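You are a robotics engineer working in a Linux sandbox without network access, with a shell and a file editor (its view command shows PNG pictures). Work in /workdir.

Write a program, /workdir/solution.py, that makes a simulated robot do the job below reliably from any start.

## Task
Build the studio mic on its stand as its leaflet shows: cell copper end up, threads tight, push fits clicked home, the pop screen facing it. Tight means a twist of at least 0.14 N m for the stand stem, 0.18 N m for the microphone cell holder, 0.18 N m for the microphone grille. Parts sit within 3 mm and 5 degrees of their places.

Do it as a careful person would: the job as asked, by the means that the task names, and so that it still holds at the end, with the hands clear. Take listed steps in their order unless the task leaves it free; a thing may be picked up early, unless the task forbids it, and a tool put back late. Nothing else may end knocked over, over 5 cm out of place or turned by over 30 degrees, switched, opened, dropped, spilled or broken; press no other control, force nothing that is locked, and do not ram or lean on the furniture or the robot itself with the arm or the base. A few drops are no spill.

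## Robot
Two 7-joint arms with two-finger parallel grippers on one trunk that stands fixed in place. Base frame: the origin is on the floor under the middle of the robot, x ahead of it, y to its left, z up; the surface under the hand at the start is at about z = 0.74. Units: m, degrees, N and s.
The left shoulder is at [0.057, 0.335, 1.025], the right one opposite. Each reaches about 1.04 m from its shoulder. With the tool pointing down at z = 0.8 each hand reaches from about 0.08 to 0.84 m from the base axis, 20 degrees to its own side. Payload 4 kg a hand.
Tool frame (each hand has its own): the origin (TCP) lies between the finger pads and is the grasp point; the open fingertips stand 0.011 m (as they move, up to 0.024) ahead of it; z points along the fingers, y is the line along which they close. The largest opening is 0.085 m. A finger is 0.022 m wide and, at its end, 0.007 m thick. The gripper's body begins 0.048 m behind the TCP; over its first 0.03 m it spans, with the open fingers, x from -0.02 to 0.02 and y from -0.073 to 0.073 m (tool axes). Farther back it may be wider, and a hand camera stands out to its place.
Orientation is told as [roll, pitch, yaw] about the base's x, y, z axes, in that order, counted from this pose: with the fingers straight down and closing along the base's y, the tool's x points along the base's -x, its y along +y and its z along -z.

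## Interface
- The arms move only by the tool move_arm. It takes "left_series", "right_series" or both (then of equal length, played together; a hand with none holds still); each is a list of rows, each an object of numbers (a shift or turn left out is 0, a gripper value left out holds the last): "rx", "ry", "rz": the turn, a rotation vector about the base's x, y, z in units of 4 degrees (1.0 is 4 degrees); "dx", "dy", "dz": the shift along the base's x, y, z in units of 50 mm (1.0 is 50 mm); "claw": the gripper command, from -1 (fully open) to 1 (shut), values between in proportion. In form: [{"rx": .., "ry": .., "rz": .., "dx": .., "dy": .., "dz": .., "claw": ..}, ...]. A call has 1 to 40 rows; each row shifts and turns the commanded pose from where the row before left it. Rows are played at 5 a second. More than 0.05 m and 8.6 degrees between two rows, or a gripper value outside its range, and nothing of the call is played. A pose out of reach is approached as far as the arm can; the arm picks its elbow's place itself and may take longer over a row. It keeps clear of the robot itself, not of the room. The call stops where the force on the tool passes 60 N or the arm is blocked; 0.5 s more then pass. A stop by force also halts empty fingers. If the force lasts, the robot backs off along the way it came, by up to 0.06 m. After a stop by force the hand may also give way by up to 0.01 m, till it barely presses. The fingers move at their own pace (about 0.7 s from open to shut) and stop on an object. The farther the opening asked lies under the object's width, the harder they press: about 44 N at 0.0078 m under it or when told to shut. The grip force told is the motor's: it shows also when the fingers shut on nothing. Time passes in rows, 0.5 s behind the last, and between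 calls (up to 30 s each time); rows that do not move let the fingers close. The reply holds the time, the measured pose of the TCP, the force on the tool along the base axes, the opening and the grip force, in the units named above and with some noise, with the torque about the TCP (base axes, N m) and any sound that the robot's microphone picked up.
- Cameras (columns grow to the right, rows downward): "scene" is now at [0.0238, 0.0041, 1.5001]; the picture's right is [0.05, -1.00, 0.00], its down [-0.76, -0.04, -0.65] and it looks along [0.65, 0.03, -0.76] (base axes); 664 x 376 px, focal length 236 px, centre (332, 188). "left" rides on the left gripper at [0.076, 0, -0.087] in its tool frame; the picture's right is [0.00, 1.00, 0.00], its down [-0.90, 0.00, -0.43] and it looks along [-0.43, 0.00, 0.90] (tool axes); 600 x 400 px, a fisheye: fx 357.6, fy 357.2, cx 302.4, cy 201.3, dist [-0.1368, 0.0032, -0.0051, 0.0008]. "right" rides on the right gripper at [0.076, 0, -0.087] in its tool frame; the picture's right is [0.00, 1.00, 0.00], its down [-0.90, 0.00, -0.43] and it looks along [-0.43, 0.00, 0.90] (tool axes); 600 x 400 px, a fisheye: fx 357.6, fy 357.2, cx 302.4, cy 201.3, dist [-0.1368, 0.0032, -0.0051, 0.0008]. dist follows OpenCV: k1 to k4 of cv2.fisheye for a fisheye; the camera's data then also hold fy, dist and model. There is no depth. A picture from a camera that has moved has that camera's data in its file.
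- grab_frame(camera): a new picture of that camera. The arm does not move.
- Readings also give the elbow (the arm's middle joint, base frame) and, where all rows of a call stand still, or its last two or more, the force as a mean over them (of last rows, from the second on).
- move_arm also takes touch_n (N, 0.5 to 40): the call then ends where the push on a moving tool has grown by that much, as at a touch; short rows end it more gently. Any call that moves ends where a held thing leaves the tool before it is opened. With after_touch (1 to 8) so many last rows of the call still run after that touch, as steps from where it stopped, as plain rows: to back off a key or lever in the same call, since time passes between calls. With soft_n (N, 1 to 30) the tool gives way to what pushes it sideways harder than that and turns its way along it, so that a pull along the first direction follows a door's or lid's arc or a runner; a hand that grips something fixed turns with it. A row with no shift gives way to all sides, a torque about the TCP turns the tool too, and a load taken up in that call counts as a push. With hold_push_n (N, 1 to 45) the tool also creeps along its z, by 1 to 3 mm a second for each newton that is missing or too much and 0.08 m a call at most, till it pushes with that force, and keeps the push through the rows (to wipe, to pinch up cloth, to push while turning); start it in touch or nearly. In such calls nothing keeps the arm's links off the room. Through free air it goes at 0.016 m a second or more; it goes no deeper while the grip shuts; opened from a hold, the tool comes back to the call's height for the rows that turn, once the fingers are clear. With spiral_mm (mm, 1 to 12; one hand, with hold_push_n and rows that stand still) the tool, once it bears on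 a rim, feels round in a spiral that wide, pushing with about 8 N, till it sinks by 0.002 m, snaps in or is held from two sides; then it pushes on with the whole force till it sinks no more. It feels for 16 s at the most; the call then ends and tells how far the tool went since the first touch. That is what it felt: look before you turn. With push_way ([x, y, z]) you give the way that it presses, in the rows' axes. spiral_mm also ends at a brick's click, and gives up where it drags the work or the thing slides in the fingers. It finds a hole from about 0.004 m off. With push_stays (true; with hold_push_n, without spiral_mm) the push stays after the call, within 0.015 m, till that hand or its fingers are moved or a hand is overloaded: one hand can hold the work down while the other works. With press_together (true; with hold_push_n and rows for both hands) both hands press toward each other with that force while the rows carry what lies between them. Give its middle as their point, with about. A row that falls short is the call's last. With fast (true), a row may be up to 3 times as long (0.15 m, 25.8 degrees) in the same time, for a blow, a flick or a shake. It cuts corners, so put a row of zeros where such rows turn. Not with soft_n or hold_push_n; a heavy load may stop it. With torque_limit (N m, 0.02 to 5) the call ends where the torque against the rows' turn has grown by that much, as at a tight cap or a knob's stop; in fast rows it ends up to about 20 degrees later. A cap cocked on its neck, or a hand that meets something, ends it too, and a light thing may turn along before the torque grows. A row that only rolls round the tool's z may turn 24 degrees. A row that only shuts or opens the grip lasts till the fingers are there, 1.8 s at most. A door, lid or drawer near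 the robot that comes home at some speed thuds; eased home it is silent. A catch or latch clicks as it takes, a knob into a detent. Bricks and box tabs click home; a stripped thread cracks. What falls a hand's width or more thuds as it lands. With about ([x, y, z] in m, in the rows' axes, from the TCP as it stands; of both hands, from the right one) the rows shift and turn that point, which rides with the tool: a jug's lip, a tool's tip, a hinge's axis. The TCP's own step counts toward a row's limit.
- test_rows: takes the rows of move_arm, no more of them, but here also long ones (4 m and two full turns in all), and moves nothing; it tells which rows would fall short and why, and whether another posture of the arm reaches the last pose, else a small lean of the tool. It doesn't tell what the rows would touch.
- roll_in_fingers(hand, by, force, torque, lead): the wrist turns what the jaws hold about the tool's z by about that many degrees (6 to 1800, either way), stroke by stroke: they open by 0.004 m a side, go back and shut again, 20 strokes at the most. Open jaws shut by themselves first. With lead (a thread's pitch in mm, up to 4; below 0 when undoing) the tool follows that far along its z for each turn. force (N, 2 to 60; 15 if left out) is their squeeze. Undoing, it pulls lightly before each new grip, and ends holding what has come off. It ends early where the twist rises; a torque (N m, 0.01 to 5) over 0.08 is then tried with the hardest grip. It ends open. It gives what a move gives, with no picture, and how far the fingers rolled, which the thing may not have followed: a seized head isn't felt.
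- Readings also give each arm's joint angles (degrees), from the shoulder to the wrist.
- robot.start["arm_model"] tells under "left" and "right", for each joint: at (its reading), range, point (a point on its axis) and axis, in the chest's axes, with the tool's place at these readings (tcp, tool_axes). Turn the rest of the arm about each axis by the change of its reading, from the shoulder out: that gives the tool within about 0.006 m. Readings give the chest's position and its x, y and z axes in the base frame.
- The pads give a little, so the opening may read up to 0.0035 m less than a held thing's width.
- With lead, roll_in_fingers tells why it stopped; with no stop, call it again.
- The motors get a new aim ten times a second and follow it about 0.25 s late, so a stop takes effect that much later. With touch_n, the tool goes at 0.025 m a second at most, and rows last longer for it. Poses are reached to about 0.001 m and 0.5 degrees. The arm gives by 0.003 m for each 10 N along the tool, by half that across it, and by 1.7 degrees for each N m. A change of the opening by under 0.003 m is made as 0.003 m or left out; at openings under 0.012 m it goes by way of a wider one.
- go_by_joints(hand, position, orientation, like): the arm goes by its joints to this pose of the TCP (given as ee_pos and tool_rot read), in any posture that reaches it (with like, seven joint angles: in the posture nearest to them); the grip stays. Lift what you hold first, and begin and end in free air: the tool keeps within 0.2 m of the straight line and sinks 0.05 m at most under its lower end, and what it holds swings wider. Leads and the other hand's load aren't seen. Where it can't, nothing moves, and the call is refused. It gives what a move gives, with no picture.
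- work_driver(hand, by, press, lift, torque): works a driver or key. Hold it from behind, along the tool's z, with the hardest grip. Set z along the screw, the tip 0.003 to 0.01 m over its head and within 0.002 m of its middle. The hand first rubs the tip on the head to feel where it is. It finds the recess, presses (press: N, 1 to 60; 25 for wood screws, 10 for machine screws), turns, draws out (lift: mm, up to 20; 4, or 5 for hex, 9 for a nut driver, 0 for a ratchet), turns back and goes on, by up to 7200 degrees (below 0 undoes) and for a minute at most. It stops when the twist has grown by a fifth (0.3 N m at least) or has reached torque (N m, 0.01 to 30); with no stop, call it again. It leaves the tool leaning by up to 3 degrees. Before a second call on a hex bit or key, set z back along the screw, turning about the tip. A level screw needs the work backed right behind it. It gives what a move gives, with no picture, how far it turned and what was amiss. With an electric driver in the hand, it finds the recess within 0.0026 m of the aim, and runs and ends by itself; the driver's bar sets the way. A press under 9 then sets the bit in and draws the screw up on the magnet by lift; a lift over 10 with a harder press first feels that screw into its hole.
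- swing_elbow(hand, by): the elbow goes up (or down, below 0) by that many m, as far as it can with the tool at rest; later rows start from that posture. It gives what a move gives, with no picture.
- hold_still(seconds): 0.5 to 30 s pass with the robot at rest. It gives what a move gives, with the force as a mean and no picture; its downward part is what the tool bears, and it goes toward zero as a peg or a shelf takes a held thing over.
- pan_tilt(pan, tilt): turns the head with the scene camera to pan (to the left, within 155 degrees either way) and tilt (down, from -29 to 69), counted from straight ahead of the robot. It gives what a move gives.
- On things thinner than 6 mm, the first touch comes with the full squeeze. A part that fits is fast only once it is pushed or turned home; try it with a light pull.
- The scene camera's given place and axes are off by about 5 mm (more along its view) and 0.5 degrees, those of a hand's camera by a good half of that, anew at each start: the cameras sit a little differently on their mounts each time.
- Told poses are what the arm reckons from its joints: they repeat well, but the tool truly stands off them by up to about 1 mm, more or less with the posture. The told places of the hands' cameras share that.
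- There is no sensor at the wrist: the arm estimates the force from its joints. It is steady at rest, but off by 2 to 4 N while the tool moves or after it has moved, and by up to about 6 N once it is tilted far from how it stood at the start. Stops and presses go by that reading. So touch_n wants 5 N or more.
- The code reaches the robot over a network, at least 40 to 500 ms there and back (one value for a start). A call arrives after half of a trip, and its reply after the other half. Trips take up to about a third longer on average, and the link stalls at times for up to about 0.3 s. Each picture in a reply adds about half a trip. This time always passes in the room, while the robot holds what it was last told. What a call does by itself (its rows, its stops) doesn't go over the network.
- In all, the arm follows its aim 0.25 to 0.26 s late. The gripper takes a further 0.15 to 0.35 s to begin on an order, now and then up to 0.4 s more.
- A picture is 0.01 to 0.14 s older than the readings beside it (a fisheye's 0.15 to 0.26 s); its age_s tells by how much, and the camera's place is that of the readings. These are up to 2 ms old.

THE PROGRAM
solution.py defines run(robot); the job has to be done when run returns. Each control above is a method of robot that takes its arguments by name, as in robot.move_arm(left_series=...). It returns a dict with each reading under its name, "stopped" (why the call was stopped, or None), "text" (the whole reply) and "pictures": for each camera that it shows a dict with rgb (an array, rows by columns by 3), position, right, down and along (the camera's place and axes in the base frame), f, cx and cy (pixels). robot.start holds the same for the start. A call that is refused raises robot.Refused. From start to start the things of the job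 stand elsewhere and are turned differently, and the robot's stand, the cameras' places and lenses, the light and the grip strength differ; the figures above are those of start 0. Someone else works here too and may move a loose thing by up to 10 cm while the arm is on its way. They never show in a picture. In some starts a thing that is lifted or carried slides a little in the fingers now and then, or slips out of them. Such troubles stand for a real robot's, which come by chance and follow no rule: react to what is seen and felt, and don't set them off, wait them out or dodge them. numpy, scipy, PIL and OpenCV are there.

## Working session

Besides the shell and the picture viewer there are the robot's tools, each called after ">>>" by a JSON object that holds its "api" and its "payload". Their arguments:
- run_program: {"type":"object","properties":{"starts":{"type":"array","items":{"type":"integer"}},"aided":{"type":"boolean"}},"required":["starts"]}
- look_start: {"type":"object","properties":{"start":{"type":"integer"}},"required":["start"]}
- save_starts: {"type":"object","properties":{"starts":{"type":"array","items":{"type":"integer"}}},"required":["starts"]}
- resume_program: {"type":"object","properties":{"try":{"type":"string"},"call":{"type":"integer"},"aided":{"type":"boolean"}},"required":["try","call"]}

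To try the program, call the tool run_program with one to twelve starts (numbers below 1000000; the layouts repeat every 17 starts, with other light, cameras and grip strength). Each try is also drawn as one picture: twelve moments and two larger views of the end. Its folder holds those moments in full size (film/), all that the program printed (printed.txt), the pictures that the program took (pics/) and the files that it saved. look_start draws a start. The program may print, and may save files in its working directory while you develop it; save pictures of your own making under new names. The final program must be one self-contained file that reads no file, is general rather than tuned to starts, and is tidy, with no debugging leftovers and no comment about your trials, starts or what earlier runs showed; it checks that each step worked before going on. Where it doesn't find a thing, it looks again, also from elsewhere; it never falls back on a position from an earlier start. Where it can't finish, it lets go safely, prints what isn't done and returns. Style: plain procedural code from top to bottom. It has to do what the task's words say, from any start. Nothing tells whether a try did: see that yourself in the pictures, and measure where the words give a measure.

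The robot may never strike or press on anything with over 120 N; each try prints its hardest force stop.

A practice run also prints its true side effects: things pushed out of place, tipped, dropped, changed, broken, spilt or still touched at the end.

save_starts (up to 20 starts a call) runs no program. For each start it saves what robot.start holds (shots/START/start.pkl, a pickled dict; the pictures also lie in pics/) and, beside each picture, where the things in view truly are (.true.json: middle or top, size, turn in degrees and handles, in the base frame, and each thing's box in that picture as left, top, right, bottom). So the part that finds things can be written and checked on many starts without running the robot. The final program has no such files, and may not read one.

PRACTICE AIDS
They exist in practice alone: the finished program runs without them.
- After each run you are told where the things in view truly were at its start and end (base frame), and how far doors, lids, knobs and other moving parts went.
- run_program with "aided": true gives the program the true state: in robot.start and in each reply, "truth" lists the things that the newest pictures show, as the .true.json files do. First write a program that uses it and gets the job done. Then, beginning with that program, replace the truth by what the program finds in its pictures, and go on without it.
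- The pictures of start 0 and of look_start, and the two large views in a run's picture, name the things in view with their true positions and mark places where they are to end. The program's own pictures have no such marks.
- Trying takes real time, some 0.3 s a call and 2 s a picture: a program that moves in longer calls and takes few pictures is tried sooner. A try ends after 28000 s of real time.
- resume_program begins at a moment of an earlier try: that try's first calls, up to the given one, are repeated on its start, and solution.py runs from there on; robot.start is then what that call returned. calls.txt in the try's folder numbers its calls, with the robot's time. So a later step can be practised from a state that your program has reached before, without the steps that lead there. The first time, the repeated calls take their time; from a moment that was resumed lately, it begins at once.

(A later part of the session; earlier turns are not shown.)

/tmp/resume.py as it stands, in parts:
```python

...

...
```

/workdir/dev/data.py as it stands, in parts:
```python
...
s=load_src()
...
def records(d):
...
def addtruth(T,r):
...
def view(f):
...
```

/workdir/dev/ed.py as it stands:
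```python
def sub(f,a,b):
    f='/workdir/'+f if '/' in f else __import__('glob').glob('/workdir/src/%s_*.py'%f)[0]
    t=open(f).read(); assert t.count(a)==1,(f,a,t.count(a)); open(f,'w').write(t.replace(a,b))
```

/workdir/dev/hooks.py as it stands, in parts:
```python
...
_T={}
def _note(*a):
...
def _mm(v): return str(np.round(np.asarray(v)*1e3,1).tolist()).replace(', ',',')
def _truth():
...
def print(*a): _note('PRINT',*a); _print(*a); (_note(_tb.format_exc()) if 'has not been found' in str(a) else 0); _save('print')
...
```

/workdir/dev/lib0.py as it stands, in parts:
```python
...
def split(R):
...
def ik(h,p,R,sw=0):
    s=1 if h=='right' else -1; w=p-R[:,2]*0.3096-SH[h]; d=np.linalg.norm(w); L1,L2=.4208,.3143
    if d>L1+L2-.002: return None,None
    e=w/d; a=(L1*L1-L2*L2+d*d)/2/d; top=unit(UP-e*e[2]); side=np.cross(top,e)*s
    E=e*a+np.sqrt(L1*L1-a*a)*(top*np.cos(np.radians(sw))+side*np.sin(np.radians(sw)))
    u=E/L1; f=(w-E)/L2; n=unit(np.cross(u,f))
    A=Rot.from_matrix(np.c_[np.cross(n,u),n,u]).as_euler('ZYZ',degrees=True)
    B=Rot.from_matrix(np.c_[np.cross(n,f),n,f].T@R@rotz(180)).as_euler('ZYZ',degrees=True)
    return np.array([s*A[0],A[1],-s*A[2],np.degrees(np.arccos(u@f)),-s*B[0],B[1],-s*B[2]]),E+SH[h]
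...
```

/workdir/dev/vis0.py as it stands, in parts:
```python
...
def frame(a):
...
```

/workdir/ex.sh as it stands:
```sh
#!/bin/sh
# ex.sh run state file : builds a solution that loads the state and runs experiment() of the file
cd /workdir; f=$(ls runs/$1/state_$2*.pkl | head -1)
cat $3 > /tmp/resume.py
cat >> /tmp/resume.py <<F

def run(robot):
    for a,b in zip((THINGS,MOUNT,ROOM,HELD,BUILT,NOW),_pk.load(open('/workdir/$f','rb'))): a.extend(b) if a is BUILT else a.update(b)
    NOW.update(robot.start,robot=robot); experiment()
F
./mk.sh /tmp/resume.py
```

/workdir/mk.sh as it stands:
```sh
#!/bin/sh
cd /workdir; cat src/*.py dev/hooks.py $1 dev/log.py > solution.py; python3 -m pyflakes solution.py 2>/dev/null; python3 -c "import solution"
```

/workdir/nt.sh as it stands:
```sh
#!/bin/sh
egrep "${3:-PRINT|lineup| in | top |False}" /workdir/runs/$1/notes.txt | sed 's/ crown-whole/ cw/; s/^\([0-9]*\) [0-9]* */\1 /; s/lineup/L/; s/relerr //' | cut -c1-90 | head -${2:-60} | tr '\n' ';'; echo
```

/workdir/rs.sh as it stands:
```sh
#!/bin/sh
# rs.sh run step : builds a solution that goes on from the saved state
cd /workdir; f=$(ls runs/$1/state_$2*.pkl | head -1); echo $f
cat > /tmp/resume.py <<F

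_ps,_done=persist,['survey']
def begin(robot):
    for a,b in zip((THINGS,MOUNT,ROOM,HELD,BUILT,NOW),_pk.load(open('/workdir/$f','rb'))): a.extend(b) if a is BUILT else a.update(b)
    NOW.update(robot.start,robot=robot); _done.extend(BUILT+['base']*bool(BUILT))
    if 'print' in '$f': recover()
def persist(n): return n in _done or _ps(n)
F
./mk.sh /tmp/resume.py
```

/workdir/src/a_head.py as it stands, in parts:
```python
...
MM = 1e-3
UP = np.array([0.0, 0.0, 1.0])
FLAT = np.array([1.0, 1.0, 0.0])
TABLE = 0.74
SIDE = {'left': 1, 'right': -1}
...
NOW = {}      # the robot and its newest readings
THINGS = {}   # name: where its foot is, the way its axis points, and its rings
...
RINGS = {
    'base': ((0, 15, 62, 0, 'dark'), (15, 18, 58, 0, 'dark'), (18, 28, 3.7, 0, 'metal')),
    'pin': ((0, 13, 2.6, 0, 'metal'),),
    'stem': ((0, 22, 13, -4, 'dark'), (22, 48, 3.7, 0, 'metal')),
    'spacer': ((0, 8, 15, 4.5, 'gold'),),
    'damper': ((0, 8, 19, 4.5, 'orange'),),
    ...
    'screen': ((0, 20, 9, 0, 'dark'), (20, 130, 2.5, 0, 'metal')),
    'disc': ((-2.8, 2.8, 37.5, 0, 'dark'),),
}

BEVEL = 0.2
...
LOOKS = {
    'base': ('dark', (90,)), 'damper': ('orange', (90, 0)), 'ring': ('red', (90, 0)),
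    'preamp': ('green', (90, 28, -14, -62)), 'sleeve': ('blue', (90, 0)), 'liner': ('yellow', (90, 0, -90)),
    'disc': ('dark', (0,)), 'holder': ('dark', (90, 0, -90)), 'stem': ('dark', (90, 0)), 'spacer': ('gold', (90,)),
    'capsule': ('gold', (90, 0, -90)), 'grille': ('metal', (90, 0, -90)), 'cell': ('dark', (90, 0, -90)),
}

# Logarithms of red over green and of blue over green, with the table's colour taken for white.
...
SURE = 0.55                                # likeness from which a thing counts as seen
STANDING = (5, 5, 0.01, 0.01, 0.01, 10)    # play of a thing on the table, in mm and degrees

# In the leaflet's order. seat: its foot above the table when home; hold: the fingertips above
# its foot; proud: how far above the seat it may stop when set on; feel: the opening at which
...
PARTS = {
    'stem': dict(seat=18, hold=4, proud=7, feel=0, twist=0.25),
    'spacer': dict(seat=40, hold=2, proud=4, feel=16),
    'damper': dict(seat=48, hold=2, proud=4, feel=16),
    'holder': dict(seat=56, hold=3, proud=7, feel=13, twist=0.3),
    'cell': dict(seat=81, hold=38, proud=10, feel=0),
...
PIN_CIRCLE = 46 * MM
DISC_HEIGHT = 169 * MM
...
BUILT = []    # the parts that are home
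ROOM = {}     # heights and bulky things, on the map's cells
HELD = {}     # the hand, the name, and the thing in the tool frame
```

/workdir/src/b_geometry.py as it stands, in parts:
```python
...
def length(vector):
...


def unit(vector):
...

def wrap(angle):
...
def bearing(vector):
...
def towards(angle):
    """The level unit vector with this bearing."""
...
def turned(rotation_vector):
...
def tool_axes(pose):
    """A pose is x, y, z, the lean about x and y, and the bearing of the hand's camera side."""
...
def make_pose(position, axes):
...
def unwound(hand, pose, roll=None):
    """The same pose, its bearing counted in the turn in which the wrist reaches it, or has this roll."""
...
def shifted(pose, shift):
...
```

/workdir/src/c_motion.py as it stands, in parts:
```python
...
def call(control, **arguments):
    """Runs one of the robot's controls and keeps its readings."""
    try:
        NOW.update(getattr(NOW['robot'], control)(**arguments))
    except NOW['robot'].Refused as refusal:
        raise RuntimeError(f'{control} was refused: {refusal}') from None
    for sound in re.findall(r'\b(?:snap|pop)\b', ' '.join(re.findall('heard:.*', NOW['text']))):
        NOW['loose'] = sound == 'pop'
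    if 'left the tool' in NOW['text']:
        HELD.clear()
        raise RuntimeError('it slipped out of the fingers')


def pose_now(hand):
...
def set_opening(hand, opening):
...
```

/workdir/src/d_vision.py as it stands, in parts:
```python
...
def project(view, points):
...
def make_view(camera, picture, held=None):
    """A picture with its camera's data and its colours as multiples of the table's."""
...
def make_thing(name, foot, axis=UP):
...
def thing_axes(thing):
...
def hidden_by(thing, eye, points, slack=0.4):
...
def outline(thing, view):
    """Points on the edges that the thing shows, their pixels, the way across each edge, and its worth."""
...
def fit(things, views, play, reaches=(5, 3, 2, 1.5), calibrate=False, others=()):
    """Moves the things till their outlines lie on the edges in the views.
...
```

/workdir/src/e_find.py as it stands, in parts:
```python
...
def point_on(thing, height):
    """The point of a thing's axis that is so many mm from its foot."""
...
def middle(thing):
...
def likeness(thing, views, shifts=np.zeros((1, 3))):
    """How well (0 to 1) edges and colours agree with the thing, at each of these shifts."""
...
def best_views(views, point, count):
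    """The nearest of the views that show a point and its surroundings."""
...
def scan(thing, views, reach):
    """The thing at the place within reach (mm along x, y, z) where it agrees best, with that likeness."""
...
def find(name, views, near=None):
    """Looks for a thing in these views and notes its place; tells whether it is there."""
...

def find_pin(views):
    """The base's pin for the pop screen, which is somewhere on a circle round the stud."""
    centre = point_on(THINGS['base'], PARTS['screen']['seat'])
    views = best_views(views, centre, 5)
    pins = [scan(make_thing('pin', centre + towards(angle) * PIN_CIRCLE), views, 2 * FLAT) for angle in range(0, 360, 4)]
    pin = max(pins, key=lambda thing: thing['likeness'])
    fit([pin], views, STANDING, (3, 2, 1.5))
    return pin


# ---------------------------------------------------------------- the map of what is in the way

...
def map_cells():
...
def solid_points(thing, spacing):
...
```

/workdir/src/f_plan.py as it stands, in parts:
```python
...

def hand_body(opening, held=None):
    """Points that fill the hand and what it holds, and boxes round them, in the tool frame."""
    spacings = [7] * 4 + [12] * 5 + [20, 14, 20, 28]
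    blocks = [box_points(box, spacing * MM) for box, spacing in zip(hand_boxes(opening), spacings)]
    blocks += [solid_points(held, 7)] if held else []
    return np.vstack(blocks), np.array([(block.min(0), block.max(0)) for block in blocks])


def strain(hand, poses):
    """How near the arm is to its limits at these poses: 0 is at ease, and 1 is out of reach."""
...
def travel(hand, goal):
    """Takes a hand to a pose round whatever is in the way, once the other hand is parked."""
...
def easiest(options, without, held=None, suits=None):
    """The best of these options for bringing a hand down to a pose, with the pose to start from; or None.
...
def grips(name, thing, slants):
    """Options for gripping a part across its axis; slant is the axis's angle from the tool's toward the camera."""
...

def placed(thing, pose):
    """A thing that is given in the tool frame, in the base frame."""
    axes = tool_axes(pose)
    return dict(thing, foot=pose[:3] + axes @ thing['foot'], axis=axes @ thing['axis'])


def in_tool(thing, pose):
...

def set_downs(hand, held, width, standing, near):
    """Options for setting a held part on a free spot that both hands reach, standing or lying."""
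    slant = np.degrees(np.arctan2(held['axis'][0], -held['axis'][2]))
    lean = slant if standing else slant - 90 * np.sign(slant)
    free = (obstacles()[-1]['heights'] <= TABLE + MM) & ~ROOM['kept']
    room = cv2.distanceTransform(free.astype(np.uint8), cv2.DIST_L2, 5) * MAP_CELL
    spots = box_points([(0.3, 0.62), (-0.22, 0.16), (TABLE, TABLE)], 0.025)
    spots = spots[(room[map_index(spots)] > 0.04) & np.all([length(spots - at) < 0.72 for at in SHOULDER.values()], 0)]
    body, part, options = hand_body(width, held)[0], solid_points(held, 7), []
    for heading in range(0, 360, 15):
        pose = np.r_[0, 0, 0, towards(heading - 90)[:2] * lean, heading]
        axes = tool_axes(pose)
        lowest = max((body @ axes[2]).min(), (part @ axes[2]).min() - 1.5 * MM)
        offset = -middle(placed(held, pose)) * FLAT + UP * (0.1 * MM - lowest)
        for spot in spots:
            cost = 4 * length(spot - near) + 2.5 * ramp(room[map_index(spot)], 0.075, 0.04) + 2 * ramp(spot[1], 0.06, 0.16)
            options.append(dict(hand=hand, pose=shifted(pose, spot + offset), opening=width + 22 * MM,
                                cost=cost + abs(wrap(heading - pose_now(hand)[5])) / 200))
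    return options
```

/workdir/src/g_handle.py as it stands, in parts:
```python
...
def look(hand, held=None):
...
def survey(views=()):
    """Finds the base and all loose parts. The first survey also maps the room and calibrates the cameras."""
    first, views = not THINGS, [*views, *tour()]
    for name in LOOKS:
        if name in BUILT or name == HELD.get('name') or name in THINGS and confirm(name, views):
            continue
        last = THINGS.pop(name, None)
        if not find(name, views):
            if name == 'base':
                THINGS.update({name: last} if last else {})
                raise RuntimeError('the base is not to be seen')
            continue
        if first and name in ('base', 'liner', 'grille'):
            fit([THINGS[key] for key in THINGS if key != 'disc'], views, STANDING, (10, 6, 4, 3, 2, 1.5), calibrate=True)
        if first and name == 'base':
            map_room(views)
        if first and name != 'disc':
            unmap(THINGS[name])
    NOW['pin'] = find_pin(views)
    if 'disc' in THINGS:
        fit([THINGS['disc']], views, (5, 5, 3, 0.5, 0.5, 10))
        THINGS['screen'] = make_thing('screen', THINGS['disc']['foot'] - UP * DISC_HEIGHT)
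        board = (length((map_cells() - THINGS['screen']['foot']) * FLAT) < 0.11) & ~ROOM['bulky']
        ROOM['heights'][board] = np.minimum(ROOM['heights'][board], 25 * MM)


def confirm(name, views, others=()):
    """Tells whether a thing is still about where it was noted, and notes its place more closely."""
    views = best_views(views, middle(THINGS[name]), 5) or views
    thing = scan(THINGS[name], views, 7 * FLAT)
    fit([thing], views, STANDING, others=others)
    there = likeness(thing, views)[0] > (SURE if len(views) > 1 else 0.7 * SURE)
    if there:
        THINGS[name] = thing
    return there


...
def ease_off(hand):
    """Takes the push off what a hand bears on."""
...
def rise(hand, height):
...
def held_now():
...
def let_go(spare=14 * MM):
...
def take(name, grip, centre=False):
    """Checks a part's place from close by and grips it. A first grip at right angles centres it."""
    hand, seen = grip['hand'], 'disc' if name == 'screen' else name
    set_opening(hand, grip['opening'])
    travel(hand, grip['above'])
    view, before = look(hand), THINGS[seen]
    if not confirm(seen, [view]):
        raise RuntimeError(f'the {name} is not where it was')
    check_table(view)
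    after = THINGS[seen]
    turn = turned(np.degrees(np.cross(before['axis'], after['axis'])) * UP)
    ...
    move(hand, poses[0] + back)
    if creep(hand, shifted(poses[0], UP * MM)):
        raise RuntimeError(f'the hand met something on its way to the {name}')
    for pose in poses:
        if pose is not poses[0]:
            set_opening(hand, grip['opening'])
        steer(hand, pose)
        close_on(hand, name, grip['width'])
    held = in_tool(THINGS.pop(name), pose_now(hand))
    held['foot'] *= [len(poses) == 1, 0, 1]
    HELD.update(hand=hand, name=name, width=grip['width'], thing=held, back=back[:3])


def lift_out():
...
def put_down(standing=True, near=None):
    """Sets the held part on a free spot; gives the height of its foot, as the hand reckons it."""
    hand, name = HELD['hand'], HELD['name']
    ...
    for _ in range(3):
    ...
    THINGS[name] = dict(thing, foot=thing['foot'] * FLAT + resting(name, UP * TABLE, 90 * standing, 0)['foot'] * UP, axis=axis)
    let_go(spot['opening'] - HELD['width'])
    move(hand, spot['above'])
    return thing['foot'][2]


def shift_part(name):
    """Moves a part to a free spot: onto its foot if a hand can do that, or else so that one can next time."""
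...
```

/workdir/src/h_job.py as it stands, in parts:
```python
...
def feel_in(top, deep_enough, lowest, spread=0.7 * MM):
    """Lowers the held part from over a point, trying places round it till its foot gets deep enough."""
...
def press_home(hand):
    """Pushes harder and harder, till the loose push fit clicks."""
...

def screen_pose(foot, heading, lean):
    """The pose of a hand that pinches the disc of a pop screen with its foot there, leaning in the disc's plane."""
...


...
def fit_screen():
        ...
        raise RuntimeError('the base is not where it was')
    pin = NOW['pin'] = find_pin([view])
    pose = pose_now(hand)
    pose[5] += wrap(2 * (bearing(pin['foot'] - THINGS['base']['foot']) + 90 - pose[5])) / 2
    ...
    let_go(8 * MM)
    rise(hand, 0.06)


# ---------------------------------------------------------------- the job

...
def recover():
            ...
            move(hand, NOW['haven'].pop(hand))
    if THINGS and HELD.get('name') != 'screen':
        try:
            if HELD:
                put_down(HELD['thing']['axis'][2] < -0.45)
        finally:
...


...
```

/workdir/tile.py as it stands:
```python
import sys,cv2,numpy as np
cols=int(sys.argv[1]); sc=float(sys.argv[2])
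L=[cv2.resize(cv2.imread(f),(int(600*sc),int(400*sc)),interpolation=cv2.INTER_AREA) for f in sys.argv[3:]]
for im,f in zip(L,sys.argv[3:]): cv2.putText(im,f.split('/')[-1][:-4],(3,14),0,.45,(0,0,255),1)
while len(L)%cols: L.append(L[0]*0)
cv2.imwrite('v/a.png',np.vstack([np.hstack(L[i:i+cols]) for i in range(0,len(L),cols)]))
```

View /workdir/v/a.png

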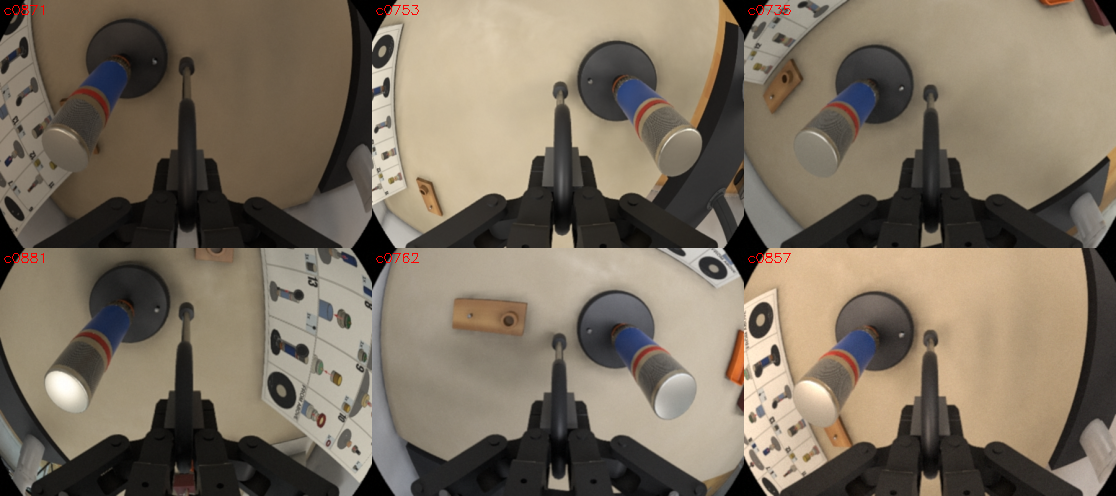

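```bash
cd /workdir && PYTHONPATH=dev python3 - <<'E'
from ed import sub
src=open('src/e_find.py').read()
sub('e',src[src.index('def find_pin'):src.index('# ---------------------------------------------------------------- the map')],'''def find_pin(views, near=0.0, spread=180):
    """The base's pin for the pop screen, which is on a circle round the stud, at about this bearing."""
    base = THINGS['base']
    centre, best = point_on(base, PARTS['screen']['seat']), {'likeness': 0}
    for angle in near + np.arange(-spread, spread + 1, 4):
        pin = make_thing('pin', centre + towards(angle) * PIN_CIRCLE)
        ends = np.array([point_on(pin, 3), point_on(pin, 13)])
        showing = best_views([view for view in views if not hidden_by(base, view['position'], ends, -3).any()], centre, 5)
        best = max(best, dict(scan(pin, showing, 2 * FLAT), views=showing), key=lambda thing: thing['likeness'])
    if best['likeness'] < 0.25:
        raise RuntimeError('the pin for the pop screen is not to be seen')
    fit([best], best.pop('views'), STANDING, (3, 2, 1.5))
    return best


''')
sub('c',"if 'left the tool' in NOW['text']:","if HELD and 'left the tool' in NOW['text']:")
sub('h',"    pin = NOW['pin'] = find_pin([view])\n","    pin = NOW['pin'] = find_pin([view], bearing(NOW['pin']['foot'] - THINGS['base']['foot']), 28)\n")
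E
cat > /tmp/a.py <<'E'
import sys,glob,pickle,os; sys.path.insert(0,'dev')
from data import *
for r in sorted(glob.glob('runs/04[34]*'))+['runs/039_start54','runs/038_start62','runs/038_start66']:
    st=pickle.load(open(glob.glob(r+'/state_screen*')[0],'rb'))
    for a,b in zip((s.THINGS,s.MOUNT,s.ROOM),st): a.clear(); a.update(b)
    now={};T={};n0=int(glob.glob(r+'/state_screen*')[0].split('_')[-1][:-4]);k=0
    for n,name,kw,rd,p in records(r):
        now.update(rd); addtruth(T,rd)
        if n>n0 and p:
            k+=1
            if k==2:
                (c,pic),=p.items(); pic['rgb']=cv2.imread(r+'/c%04d.png'%n)[:,:,::-1]; s.NOW.update(now)
                v=s.make_view(c,pic); s.confirm('base',[v]); b=s.THINGS['base']['foot']
                last=s.bearing(st[5]['pin']['foot']-b); pin=s.find_pin([v],last,28); pw=s.find_pin([v])
                print(r[5:],'true %.0f last %.0f new %.0f whole %.0f r%.1f like %.2f'%(s.wrap(T['base']['yaw']-90),last,s.bearing(pin['foot']-b),s.bearing(pw['foot']-b),s.length((pin['foot']-b)[:2])*1e3,pin['likeness'])); break
E
python3 /tmp/a.py
```

```text
043_start52 true 103 last 105 new 102 whole 102 r47.1 like 0.77
043_start55 true -180 last -178 new -179 whole -179 r46.3 like 0.70
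043_start57 true 177 last 179 new 178 whole 178 r45.7 like 0.79
043_start58 true 174 last 175 new 172 whole 172 r46.1 like 0.80
044_start59 true 13 last 15 new 12 whole 12 r46.8 like 0.74
044_start61 true 173 last 173 new 173 whole 173 r46.5 like 0.57
044_start63 true -119 last -117 new -122 whole -122 r45.4 like 0.82
044_start64 true 175 last 176 new 175 whole 175 r46.4 like 0.86
044_start65 true 179 last -179 new 178 whole 178 r46.5 like 0.87
044_start67 true -14 last -8 new -13 whole -13 r46.2 like 0.77
039_start54 true -167 last -165 new -166 whole -166 r46.9 like 0.73
038_start62 true -177 last -172 new -180 whole -180 r45.6 like 0.76
038_start66 true -104 last -103 new -106 whole -106 r45.1 like 0.81
```

```bash
cd /workdir && python3 - <<'E'
t=open('/tmp/a.py').read()
i=t.index("                print(r[5:]")
t=t[:i].replace("; pw=s.find_pin([v])","")+'''                plate=dict(s.THINGS['base'],rings=s.RINGS['base'][:2]); stack=dict(s.THINGS['base'],rings=s.THINGS['base']['rings'][2:])
                s.fit([plate],[v],s.STANDING,(3,2,1.5),others=[stack]); tr=T['base']['yaw']-90
                print(r[-2:],'%.1f %.1f r%.1f'%(s.wrap(s.bearing(pin['foot']-b)-tr),s.wrap(s.bearing(pin['foot']-plate['foot'])-tr),s.length((pin['foot']-plate['foot'])[:2])*1e3),end='; '); break
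'''
open('/tmp/a2.py','w').write(t)
E
python3 /tmp/a2.py
```

```text
52 -1.3 -1.5 r46.4; 55 1.3 1.1 r46.2; 57 0.6 0.3 r46.1; 58 -1.9 -2.0 r46.2; 59 -0.9 -0.4 r46.4; 61 0.2 0.5 r46.7; 63 -3.2 -2.8 r46.1; 64 0.4 0.0 r46.5; 65 -0.7 -0.5 r46.5; 67 1.2 0.6 r46.3; 54 1.0 0.3 r47.0; 62 -2.9 -2.9 r45.8; 66 -1.7 -2.5 r44.7; 
```

```bash
cd /workdir && python3 - <<'E'
t=open('/tmp/a.py').read()
i=t.index("                print(r[5:]")
t=t[:i].replace("; pw=s.find_pin([v])","").replace("for r in sorted","ims=[]\nfor r in sorted")+'''                tp=s.make_thing('pin',b+s.towards(T['base']['yaw']-90)*.046+[0,0,.018])
                c=s.project(v,s.middle(tp)[None])[0].astype(int); Z=8
                im=cv2.resize(np.ascontiguousarray(pic['rgb'][c[1]-14:c[1]+14,c[0]-10:c[0]+10,::-1]),None,fx=Z,fy=Z,interpolation=cv2.INTER_CUBIC); im=cv2.normalize(im,None,0,255,cv2.NORM_MINMAX)
                for th,col in((pin,(0,0,255)),(tp,(0,255,0))):
                    for p in s.outline(th,v)[1]: cv2.circle(im,tuple(((p-c+[10.5,14.5])*Z).astype(int).tolist()),1,col,-1)
                cv2.putText(im,r[-2:],(2,14),0,.5,(255,255,0)); ims.append(im); break
ims.append(ims[0]*0); cv2.imwrite('v/a.png',np.vstack([np.hstack(ims[:7]),np.hstack(ims[7:])]))
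'''
open('/tmp/a2.py','w').write(t)
E
python3 /tmp/a2.py; for r in runs/04[34]*; do sed -n '/STEP screen/,$p' $r/notes.txt | egrep "base| in " | awk '{printf "%s ",$1}'; echo -n "; "; done
```

```text
762 768 ; 738 744 ; 857 863 ; 861 867 ; 753 759 ; 871 883 ; 735 746 ; 1000 1006 ; 736 742 ; 881 887 ; 
```

View /workdir/v/a.png

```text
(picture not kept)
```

```bash
cd /workdir && python3 - <<'E'
t=open('/tmp/a.py').read()
i=t.index("                print(r[5:]")
t=t[:i].replace("; pw=s.find_pin([v])","").replace("for r in sorted","E=[]\nfor r in sorted")+'''                e=[]
                for m in (((0,13,2.6,0,'metal'),),((3,13,2.6,0,'metal'),),((5,13,2.6,0,'metal'),),((6,13,2.8,0,'metal'),),((8,13,2.8,0,'metal'),),((0,5,2.6,0,'dark'),(5,13,2.6,0,'metal'))):
                    s.RINGS['pin']=m; pin=s.find_pin([v],last,28); e.append(s.wrap(s.bearing(pin['foot']-b)-T['base']['yaw']+90))
                E.append(e); break
print(np.round(np.array(E).T,1), np.mean(E,0),np.std(E,0))
'''
open('/tmp/a2.py','w').write(t)
E
python3 /tmp/a2.py
```

```text
[[-1.3  1.3  0.6 -1.9 -0.9  0.2 -3.2  0.4 -0.7  1.2  1.  -2.9 -1.7]
 [-2.1  1.1 -0.2 -1.3 -1.1  0.5 -0.9  0.  -0.7  1.6  0.3 -1.3  1.4]
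 [-0.8  0.5  0.2 -1.  -0.8 -0.5 -1.2  0.1 -0.4  1.3  0.3 -1.   1.3]
 [-0.9  0.3 -0.  -0.3 -1.1 -0.2  0.1  0.2 -0.3  1.4  1.1 -0.5  1.7]
 [-0.9  0.8  0.5 -0.1 -0.9 -0.2 -0.5  0.2  0.1  1.2  1.  -0.2  1.7]
 [-1.  -0.9 -0.6 -1.2 -0.8 -1.2 -1.9 -0.8 -0.7  1.3 -0.1 -1.5 -0.1]] [-0.62 -0.21 -0.15  0.1   0.21 -0.73] [1.48 1.11 0.82 0.82 0.78 0.77]
```

```bash
cd /workdir && cp -r src /tmp/src_044 && PYTHONPATH=dev python3 - <<'E'
from ed import sub
sub('a',"'pin': ((0, 13, 2.6, 0, 'metal'),),","'pin': ((6, 13, 2.8, 0, 'metal'),),")
sub('a',"""    'disc': ((-2.8, 2.8, 37.5, 0, 'dark'),),
""","""    'disc': ((-2.8, 2.8, 37.5, 0, 'dark'),),
    'fallen disc': ((-4, 2, 37.5, 0, 'dark'),),
""")
sub('a',"""'cell': ('dark', (90, 0, -90)),
""","""'cell': ('dark', (90, 0, -90)),
    'fallen disc': ('dark', (90,)),
""")
sub('e',"""        raise RuntimeError('the pin for the pop screen is not to be seen')
""","""        return None
""")
sub('e','at about this bearing."""','at about this bearing; or None."""')
sub('e','''# ---------------------------------------------------------------- the map''','''def find_screen(views):
    """The pop screen stands under its disc; if it has fallen, its rod runs along the table from the disc."""
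    THINGS.pop('screen', None)
    if 'disc' in THINGS and abs(THINGS['disc']['axis'][2]) < 0.5:
        fit([THINGS['disc']], views, (5, 5, 3, 0.5, 0.5, 10))
        THINGS['screen'] = make_thing('screen', THINGS['disc']['foot'] - UP * DISC_HEIGHT)
        board = (length((map_cells() - THINGS['screen']['foot']) * FLAT) < 0.11) & ~ROOM['bulky']
        ROOM['heights'][board] = np.minimum(ROOM['heights'][board], 25 * MM)
    elif find('fallen disc', views):
        disc = THINGS['disc'] = THINGS.pop('fallen disc')
        fit([disc], views, (5, 5, 5, 3, 3, 1))
        axes = [unit(towards(angle) + UP * slope) for angle in range(0, 360, 2) for slope in (-0.12, -0.03, 0.06)]
        rods = [scan(make_thing('screen', disc['foot'] - axis * DISC_HEIGHT, axis),
                     best_views(views, disc['foot'] - axis * 0.12, 4), 3 * FLAT) for axis in axes]
        screen = max(rods, key=lambda thing: thing['likeness'])
        fit([screen], views, (5, 5, 5, 3, 3, 3))
        if likeness(screen, best_views(views, middle(screen), 5))[0] > 0.8 * SURE:
            THINGS['screen'] = screen


# ---------------------------------------------------------------- the map''')
src=open('src/g_handle.py').read()
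sub('g',src[src.index("    NOW['pin'] = find_pin(views)"):src.index('def confirm')],'''    NOW['pin'] = find_pin(views) or NOW['pin']
    if HELD.get('name') != 'screen':
        find_screen(views)


''')
sub('g',"""    for name in LOOKS:
        if name in BUILT or name == HELD.get('name') or name in THINGS and confirm(name, views):
""","""    away = {*BUILT, 'fallen disc', 'disc' if HELD.get('name') == 'screen' else HELD.get('name')}
    for name in LOOKS:
        if name in away or name in THINGS and confirm(name, views):
""")
sub('g',"hand, seen = grip['hand'], 'disc' if name == 'screen' else name","hand, seen = grip['hand'], grip.get('by', name)")
sub('f','''def hand_body(''','''def disc_of(held):
    """The disc of a held pop screen: between the pads, or across them if they hold the rod."""
    closing = np.array([0.0, 1.0, 0.0])
    pinched = length(held['foot']) > 0.8 * DISC_HEIGHT
    return make_thing('disc', held['foot'] + held['axis'] * DISC_HEIGHT, closing if pinched else np.cross(closing, held['axis']))


def hand_body(''')
sub('f','''    blocks += [solid_points(held, 7)] if held else []
''','''    if held:
        blocks += [solid_points(thing, 7) for thing in [held, disc_of(held)][:1 + (held['rings'] == RINGS['screen'])]]
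''')
src=open('src/h_job.py').read()
sub('h',src[src.index("def screen_pose"):src.index('# ---------------------------------------------------------------- the job')],'''def pin_bearing():
    return bearing(NOW['pin']['foot'] - THINGS['base']['foot'])


def screen_pose(held, foot, side):
    """The pose of a hand that holds the pop screen upright on this foot, with one side (0 or 180) to the stand."""
    across = unit(np.cross(held['axis'], disc_of(held)['axis']))
    axes = turned(UP * (pin_bearing() + side)) @ [np.cross(across, held['axis']), across, held['axis']]
    return make_pose(foot - axes @ held['foot'], axes)


def beside_pin(hand, held):
    """The best way for this hand to hold the pop screen just outside the pin, or None."""
    options = []
    for side in (0, 180):
        pose = screen_pose(held, NOW['pin']['foot'] + UP * 25 * MM, side)
        if strain(hand, pose[None])[0] < 1:
            options += [dict(hand=hand, pose=shifted(pose, towards(pin_bearing() + turn) * gap), side=side,
                             opening=8 * MM, rise=MM, cost=abs(turn) / 60 - 50 * gap)
                        for turn in (0, 40, -40, 70, -70) for gap in (0.04, 0.02, 0.003)]
    return easiest(options, ['screen', 'disc'], held)


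def take_screen():
    """Pinches the disc of a standing pop screen (fingers that close askew turn it), or grips a fallen one's rod."""
    screen = THINGS['screen']
    options = [] if screen['axis'][2] > 0.9 else grips('screen', screen, {-45: 0, -55: 0.5, -35: 1})
    if not options:
        for hand, side, askew, lean, spare in itertools.product(
                SIDE, (90, -90), (0, 20, -20, 35, -35, 45, -45), (0, 10, -10, 20, -20), (26, 14)):
            heading = bearing(THINGS['disc']['axis']) + side + askew
            pose = np.r_[screen['foot'] + UP * (DISC_HEIGHT + 14 * MM), towards(heading - 90)[:2] * lean, heading]
            options.append(dict(hand=hand, pose=pose, by='disc', width=6 * MM, opening=(spare + 0.6 * abs(askew)) * MM,
                                cost=abs(askew) / 15 + abs(lean) / 10 - spare / 3, rise=0.055))
    grip = easiest(options, ['screen', 'disc'], suits=lambda grip: beside_pin(grip['hand'], in_tool(screen, grip['pose'])))
    if not grip:
        raise RuntimeError('no hand gets at the pop screen')
    take('screen', grip)
    del THINGS['disc']


def set_screen_on(hand):
    """Carries the pop screen to the base, sees how it hangs and where the pin is, and lowers it onto the pin."""
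    beside = beside_pin(hand, HELD['thing'])
    if not beside:
        raise RuntimeError('the pin is out of reach')
    travel(hand, beside['pose'])
    view, before = look(hand), held_now()
    screen = scan(scan(before, [view], 20 * FLAT), [view], 3 * FLAT)
    pads = before['foot'] + before['axis'] * length(HELD['thing']['foot'])
    screen['axis'] = unit(pads - screen['foot'])
    fit([screen], [view], (3, 3, 1, 0.5, 0.5, 1))
    HELD['thing'] = in_tool(screen, pose_now(hand))
    pin = confirm('base', [view], [screen]) and find_pin([view], pin_bearing(), 28)
    if not pin:
        raise RuntimeError('the pin is not where it was')
    NOW.update(pin=pin, loose=True)
    top = point_on(pin, RINGS['pin'][0][1])
    move(hand, unwound(hand, screen_pose(HELD['thing'], top + UP * 16 * MM, beside['side'])))
    feel_in(top, top[2] - 7 * MM, pin['foot'][2] - 10 * MM, 1.3 * MM)


def fit_screen():
    """Pushes the pop screen onto the base's pin, its disc facing the microphone."""
    on_pin = not HELD and length(THINGS['screen']['foot'] - NOW['pin']['foot']) < 11 * MM
    if not HELD:
        take_screen()
        if not on_pin:
            lift_out()
    hand = HELD['hand']
    if not on_pin:
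        set_screen_on(hand)
    askew = wrap(2 * (pin_bearing() - bearing(placed(disc_of(HELD['thing']), pose_now(hand))['axis']))) / 2
    if abs(askew) > 2:
        pose = pose_now(hand)
        move(hand, unwound(hand, make_pose(pose[:3], turned(UP * askew) @ tool_axes(pose))))
    press_home(hand)
    if NOW['loose']:
        rise(hand, 0.04)
        raise RuntimeError('the pop screen did not click')
    ease_off(hand)
    THINGS.update(screen=held_now(), disc=placed(disc_of(HELD['thing']), pose_now(hand)))
    let_go(8 * MM)
    move(hand, shifted(pose_now(hand), -0.06 * tool_axes(pose_now(hand))[:, 2]))
    NOW['haven'].pop(hand)
    if not confirm('screen', [look(hand)]):
        raise RuntimeError('the pop screen is not to be seen on its pin')


''')
E
cat > dev/drops.py <<'E'

# dev: lets go of every part once, somewhere on its way or over the stand
_dropped=set(); _mv=move
_rng=None
def move(hand,goal):
    global _rng
    n=HELD.get('name')
    if _rng is None: _rng=np.random.default_rng(int(NOW['robot'].start['left_ee_pos'][0]*1e4))
    if n and HELD['hand']==hand and n not in _dropped and n in DROPS and length((goal[:3]-THINGS['base']['foot'])[:2])<(.01 if n!='screen' else .1):
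        _dropped.add(n); a=pose_now(hand); f=_rng.choice([.4,.6,.75,.85,1]); _mv(hand,a+(goal-a)*f)
        set_opening(hand,HELD['width']+.008); HELD.clear(); call('hold_still',seconds=3); _truth(); _note('DROP',n,f,_mm(np.array(_T[n]['centre'])-THINGS['base']['foot']),_T[n]['tilt'])
        raise RuntimeError('dropped')
    _mv(hand,goal)
TRIES=6
DROPS=list(PARTS)
E
echo "DROPS=['screen']" > /tmp/d.py; ./rs.sh 044_start61 screen; cat dev/drops.py /tmp/d.py >> /tmp/resume.py; ./mk.sh /tmp/resume.py
```

```text
runs/044_start61/state_screen_850.pkl
```

>>> {"api": "resume_program", "payload": {"try": "044_start61", "call": 850, "aided": true}}

```text
start 61: the program ran to its end; ended at 2221 s after 320 calls; force stops 0; side effects: none; picture: runs/045_start61/film.png
truly, at the start (base frame, m): microphone stand base middle [0.608, 0.027, 0.755], turned -95.0 degrees; brass spacer middle [0.461, 0.144, 0.744], turned -68.0 degrees; orange rubber damper middle [0.666, -0.121, 0.744], turned -103.0 degrees; copper-topped cell middle [0.534, 0.257, 0.765], turned 159.0 degrees; red trim ring middle [0.453, 0.316, 0.744], turned 145.0 degrees; yellow foam liner middle [0.642, -0.209, 0.754], turned -72.0 degrees; stand stem middle [0.49, -0.279, 0.753], turned -93.0 degrees; microphone cell holder middle [0.42, -0.069, 0.761], turned -163.0 degrees; blue microphone sleeve middle [0.769, -0.246, 0.761], turned -147.0 degrees; microphone preamplifier middle [0.618, 0.167, 0.759], turned -42.0 degrees; microphone capsule middle [0.533, -0.086, 0.751], turned 149.0 degrees; microphone grille middle [0.464, -0.161, 0.763], turned -56.0 degrees; pop screen middle [0.73, 0.156, 0.855], turned -95.0 degrees; brass thumb nut middle [0.595, -0.463, 0.895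], turned -90.0 degrees; orange tray middle [0.677, -0.35, 0.754], turned -90.0 degrees
truly, at the end (base frame, m): microphone stand base middle [0.608, 0.027, 0.755], turned -97.0 degrees; microphone cell holder middle [0.608, 0.027, 0.826], turned 20.0 degrees; blue microphone sleeve middle [0.608, 0.027, 0.847], turned -35.0 degrees; microphone grille middle [0.608, 0.026, 0.918], turned 171.0 degrees; pop screen middle [0.568, 0.029, 0.77], turned -71.0 degrees; brass thumb nut middle [0.595, -0.463, 0.895], turned -90.0 degrees; valve guard middle [0.595, -0.56, 0.881], turned -90.0 degrees; valve middle [0.595, -0.51, 0.828], turned -90.0 degrees; valve middle [0.595, -0.56, 0.828], turned -90.0 degrees; brass thumb nut middle [0.595, -0.657, 0.895], turned -90.0 degrees; valve middle [0.595, -0.61, 0.828], turned -90.0 degrees; valve amplifier volume knob middle [0.55, -0.648, 0.767], turned to 0.0 degrees (shut -135.0, open 135.0); valve amplifier middle [0.627, -0.56, 0.82], turned -90.0 degrees
truly, parts that move: valve amplifier volume knob turns from -135 (shut) to 135 (open) degrees: 0 at the start, 0 to 0 on the way, 0 at the end
screen: dropped
screen: the 'screen' has not been found
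screen: the 'screen' has not been found
screen: the 'screen' has not been found
screen: the 'screen' has not been found
screen: the 'screen' has not been found
not fitted: screen
```

```bash
cd /workdir; ./nt.sh 045_start61 5 "DROP|take"; python3 tile.py 3 0.6 $(ls runs/045_start61/c*.png | sed -n '2p;3p;5p;7p;8p;10p')
```

```text
0 take screen left [-10.0, -3.0, 106.0] c-6.0;20 DROP screen 0.6 [-40.0,2.9,30.0] 83;
```

View /workdir/v/a.png

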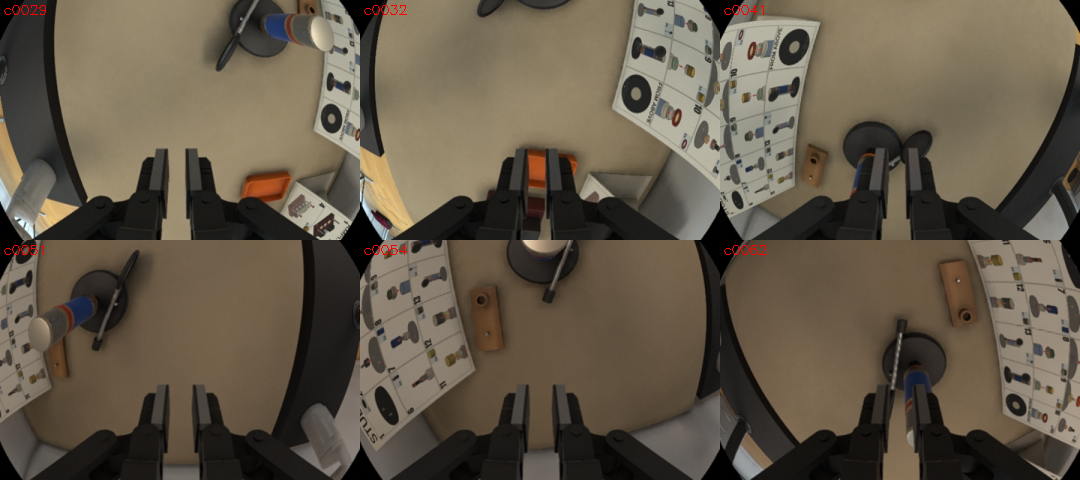

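```bash
cd /workdir && PYTHONPATH=dev python3 - <<'E'
from ed import sub
sub('a',"'fallen disc': ((-4, 2, 37.5, 0, 'dark'),),","'fallen disc': ((-2.8, 2.8, 37, 0, 'dark'),),")
sub('a',"'fallen disc': ('dark', (90,)),","'fallen disc': ('dark', (90, 72, 50, 25, 0)),")
src=open('src/e_find.py').read()
sub('e',src[src.index('def find_screen'):src.index('# ---------------------------------------------------------------- the map')],'''def disc_of(screen):
    return make_thing('disc', screen['foot'] + screen['axis'] * DISC_HEIGHT, screen['face'])


def screen_of(disc, axis):
    return dict(make_thing('screen', disc['foot'] - axis * DISC_HEIGHT, axis), face=disc['axis'])


def find_screen(views):
    """The pop screen stands under its disc; if it has fallen, its rod runs from the disc along the table."""
    THINGS.pop('screen', None)
    if 'disc' in THINGS and THINGS['disc']['foot'][2] > TABLE + 0.1:
        fit([THINGS['disc']], views, (5, 5, 3, 0.5, 0.5, 10))
        THINGS['screen'] = screen_of(THINGS['disc'], UP)
        board = (length((map_cells() - THINGS['screen']['foot']) * FLAT) < 0.11) & ~ROOM['bulky']
        ROOM['heights'][board] = np.minimum(ROOM['heights'][board], 25 * MM)
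    elif find('fallen disc', views):
        disc = THINGS['disc'] = THINGS.pop('fallen disc')
        fit([disc], views, LOOSE, others=[THINGS['base']])
        axes = [axis for axis in towards(np.arange(0, 360, 2)) @ thing_axes(disc).T if abs(axis[2]) < 0.4]
        rods = [scan(screen_of(disc, axis), best_views(views, disc['foot'] - axis * 0.12, 4), 14 * FLAT) for axis in axes]
        screen = max(rods, key=lambda thing: thing['likeness'])
        screen = screen_of(disc, unit(disc['foot'] - middle(screen)))
        fit([screen], views, LOOSE, others=[THINGS['base'], disc])
        if likeness(screen, best_views(views, middle(screen), 5))[0] > 0.7 * SURE:
            THINGS['screen'] = screen


''')
sub('a',"""of a thing on the table, in mm and degrees
""","""of a thing on the table, in mm and degrees
LOOSE = (5, 5, 5, 8, 8, 8)                 # the same for a thing that may lean on another
""")
src=open('src/f_plan.py').read()
sub('f',src[src.index('def disc_of'):src.index('def hand_body')],'')
sub('f',"""        blocks += [solid_points(thing, 7) for thing in [held, disc_of(held)][:1 + (held['rings'] == RINGS['screen'])]]
""","""        blocks += [solid_points(thing, 7) for thing in ([held, disc_of(held)] if 'face' in held else [held])]
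""")
sub('f',src[src.index('def placed'):src.index('def set_downs')],'''def carried(thing, turn, shift):
    ways = {key: turn @ thing[key] for key in ('axis', 'face') if key in thing}
    return dict(thing, foot=turn @ thing['foot'] + shift, **ways)


def placed(thing, pose):
    """A thing that is given in the tool frame, in the base frame."""
    return carried(thing, tool_axes(pose), pose[:3])


def in_tool(thing, pose):
    return carried(thing, tool_axes(pose).T, -pose[:3] @ tool_axes(pose))


''')
sub('h',"disc_of(held)['axis']","held['face']")
sub('h',"    del THINGS['disc']\n","    del THINGS['disc']\n    if 'by' in grip:\n        HELD['thing']['face'] = np.array([0.0, 1.0, 0.0])\n")
sub('h',"bearing(placed(disc_of(HELD['thing']), pose_now(hand))['axis'])","bearing(held_now()['face'])")
sub('h',"disc=placed(disc_of(HELD['thing']), pose_now(hand)))","disc=disc_of(held_now()))")
E
cat > dev/sv.py <<'E'
"""sv.py run state first_call : repeats the survey that follows a saved state"""
import sys,time; sys.path.insert(0,'dev')
from data import *
def load(r,state):
    st=pickle.load(open(glob.glob(f'runs/{r}/state_{state}.pkl')[0],'rb'))
    for a,b in zip((s.THINGS,s.MOUNT,s.ROOM,s.HELD,s.BUILT,s.NOW),st): a.clear(); a.extend(b) if a is s.BUILT else a.update(b)
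def views_after(r,n0,count=10):
    now={};T={};V=[]
    for n,name,kw,rd,p in records('runs/'+r):
        now.update(rd); addtruth(T,rd)
        if n>n0 and p and name=='grab_frame':
            (c,pic),=p.items()
            if abs(now[c+'_ee_pos'][2]-1.03)>.004:
                if V: break
                continue
            pic['rgb']=cv2.imread('runs/%s/c%04d.png'%(r,n))[:,:,::-1]; s.NOW.update(now); V.append(dict(s.make_view(c,pic),n=n,pic=pic['rgb']))
            if len(V)==count: break
    return V,T
def zooms(V,point,things,half=40,Z=3,k=4):
    ims=[]
    for v in s.best_views(V,point,k):
        c=s.project(v,point[None])[0].astype(int); im=cv2.getRectSubPix(np.ascontiguousarray(v['pic'][:,:,::-1]),(2*half+1,)*2,tuple(map(float,c))); im=cv2.resize(cv2.normalize(im,None,0,255,cv2.NORM_MINMAX),None,fx=Z,fy=Z,interpolation=cv2.INTER_CUBIC)
        for th in things:
            for p in s.outline(th,v)[1]: cv2.circle(im,tuple(((p-c+half+.5)*Z).astype(int).tolist()),0,(0,255,0),-1)
        ims.append(im)
    return np.hstack(ims+[ims[0]*0]*(k-len(ims)))
if __name__=='__main__':
    r,state,name=sys.argv[1:4]; load(r,state); V,T=views_after(r,int(state.split('_')[-1])); s.tour=lambda:V
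    t=time.time(); s.survey(); print(len(V),'%.0fs'%(time.time()-t),T[name]['centre'],T[name]['tilt'],T[name]['yaw'])
    ns=[n for n in ([name,'disc'] if name=='screen' else [name]) if n in s.THINGS]
    for n in ns: th=s.THINGS[n]; print(n,np.round(s.middle(th)*1e3),th['axis'],s.likeness(th,s.best_views(V,s.middle(th),5)))
    cv2.imwrite('v/a.png',zooms(V,np.array(T[name]['centre']),[s.THINGS[n] for n in ns],*((130,1) if name=='screen' else (40,3))))
E
python3 dev/sv.py 045_start61 print_20 screen
```

```text
10 13s [0.568, 0.029, 0.77] 83 -71.0
screen [586.  61. 767.] [-0.48 -0.87  0.15] [0.83]
disc [538. -24. 774.] [ 0.91 -0.42  0.03] [0.68]
```

```bash
cd /workdir && PYTHONPATH=dev python3 - <<'E'
from ed import sub
src=open('src/h_job.py').read()
sub('h',src[src.index('def take_screen'):src.index('def set_screen_on')],'''def take_screen():
    """Pinches the disc from above; fingers that close askew turn the pop screen on its foot."""
    for _ in range(3):
        if THINGS['screen']['axis'][2] < 0.9:
            shift_part('screen')
    screen, options = THINGS['screen'], []
    for hand, side, askew, lean, spare in itertools.product(
            SIDE, (90, -90), (0, 20, -20, 35, -35, 45, -45), (0, 10, -10, 20, -20), (26, 14)):
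        heading = bearing(screen['face']) + side + askew
        pose = np.r_[screen['foot'] + UP * (DISC_HEIGHT + 14 * MM), towards(heading - 90)[:2] * lean, heading]
        options.append(dict(hand=hand, pose=pose, by='disc', width=6 * MM, opening=(spare + 0.6 * abs(askew)) * MM,
                            held=dict(in_tool(screen, pose), face=np.array([0.0, 1.0, 0.0])),
                            cost=abs(askew) / 15 + abs(lean) / 10 - spare / 3, rise=0.055))
    grip = easiest(options, ['screen', 'disc'], suits=lambda grip: beside_pin(grip['hand'], grip['held']))
    if not grip or screen['axis'][2] < 0.9:
        raise RuntimeError('no hand gets at the pop screen')
    take('screen', grip)
    HELD['thing']['face'] = grip['held']['face']


''')
sub('g',"""    held = in_tool(THINGS.pop(name), pose_now(hand))
""","""    held = in_tool(THINGS.pop(name), pose_now(hand))
    if name == 'screen':
        del THINGS['disc']
""")
sub('g',"""    let_go(spot['opening'] - HELD['width'])
""","""    if name == 'screen':
        THINGS['disc'] = disc_of(THINGS[name])
    let_go(spot['opening'] - HELD['width'])
""")
sub('h',"""    move(hand, shifted(pose_now(hand), -0.06 * tool_axes(pose_now(hand))[:, 2]))
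    NOW['haven'].pop(hand)
    if not confirm('screen', [look(hand)]):""","""    rise(hand, 0.06)
    NOW['haven'].pop(hand)
    if not confirm('disc', [look(hand)]):""")
sub('h',"""    if THINGS and HELD.get('name') != 'screen':
        try:
            if HELD:
""","""    if THINGS:
        try:
            if HELD and not is_pinched():
""")
sub('h',"""def set_screen_on(""","""def is_pinched():
    return HELD['name'] == 'screen' and length(HELD['thing']['foot']) > DISC_HEIGHT


def set_screen_on(""")
E
./rs.sh 045_start61 print_20.
```

```text
ls: cannot access 'runs/045_start61/state_print_20.*.pkl': No such file or directory
```

```bash
cd /workdir && head -2 runs/045_start61/calls.txt | cut -c1-100; tail -1 runs/045_start61/calls.txt | cut -c1-100
```

```text
1 2.5 s go_by_joints
2 4.4 s move_arm
1170 2221.1 s swing_elbow
```

```bash
cd /workdir && sed -i 's#f=$(ls runs/$1/state_$2\*.pkl | head -1)#f=$(ls runs/$1/state_$2.pkl runs/$1/state_$2_*.pkl 2>/dev/null| head -1)#' rs.sh ex.sh && ./rs.sh 044_start61 screen; echo "DROPS=['screen']; TRIES=3" > /tmp/d.py; cat dev/drops.py /tmp/d.py >> /tmp/resume.py; ./mk.sh /tmp/resume.py
```

```text
runs/044_start61/state_screen_850.pkl
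```

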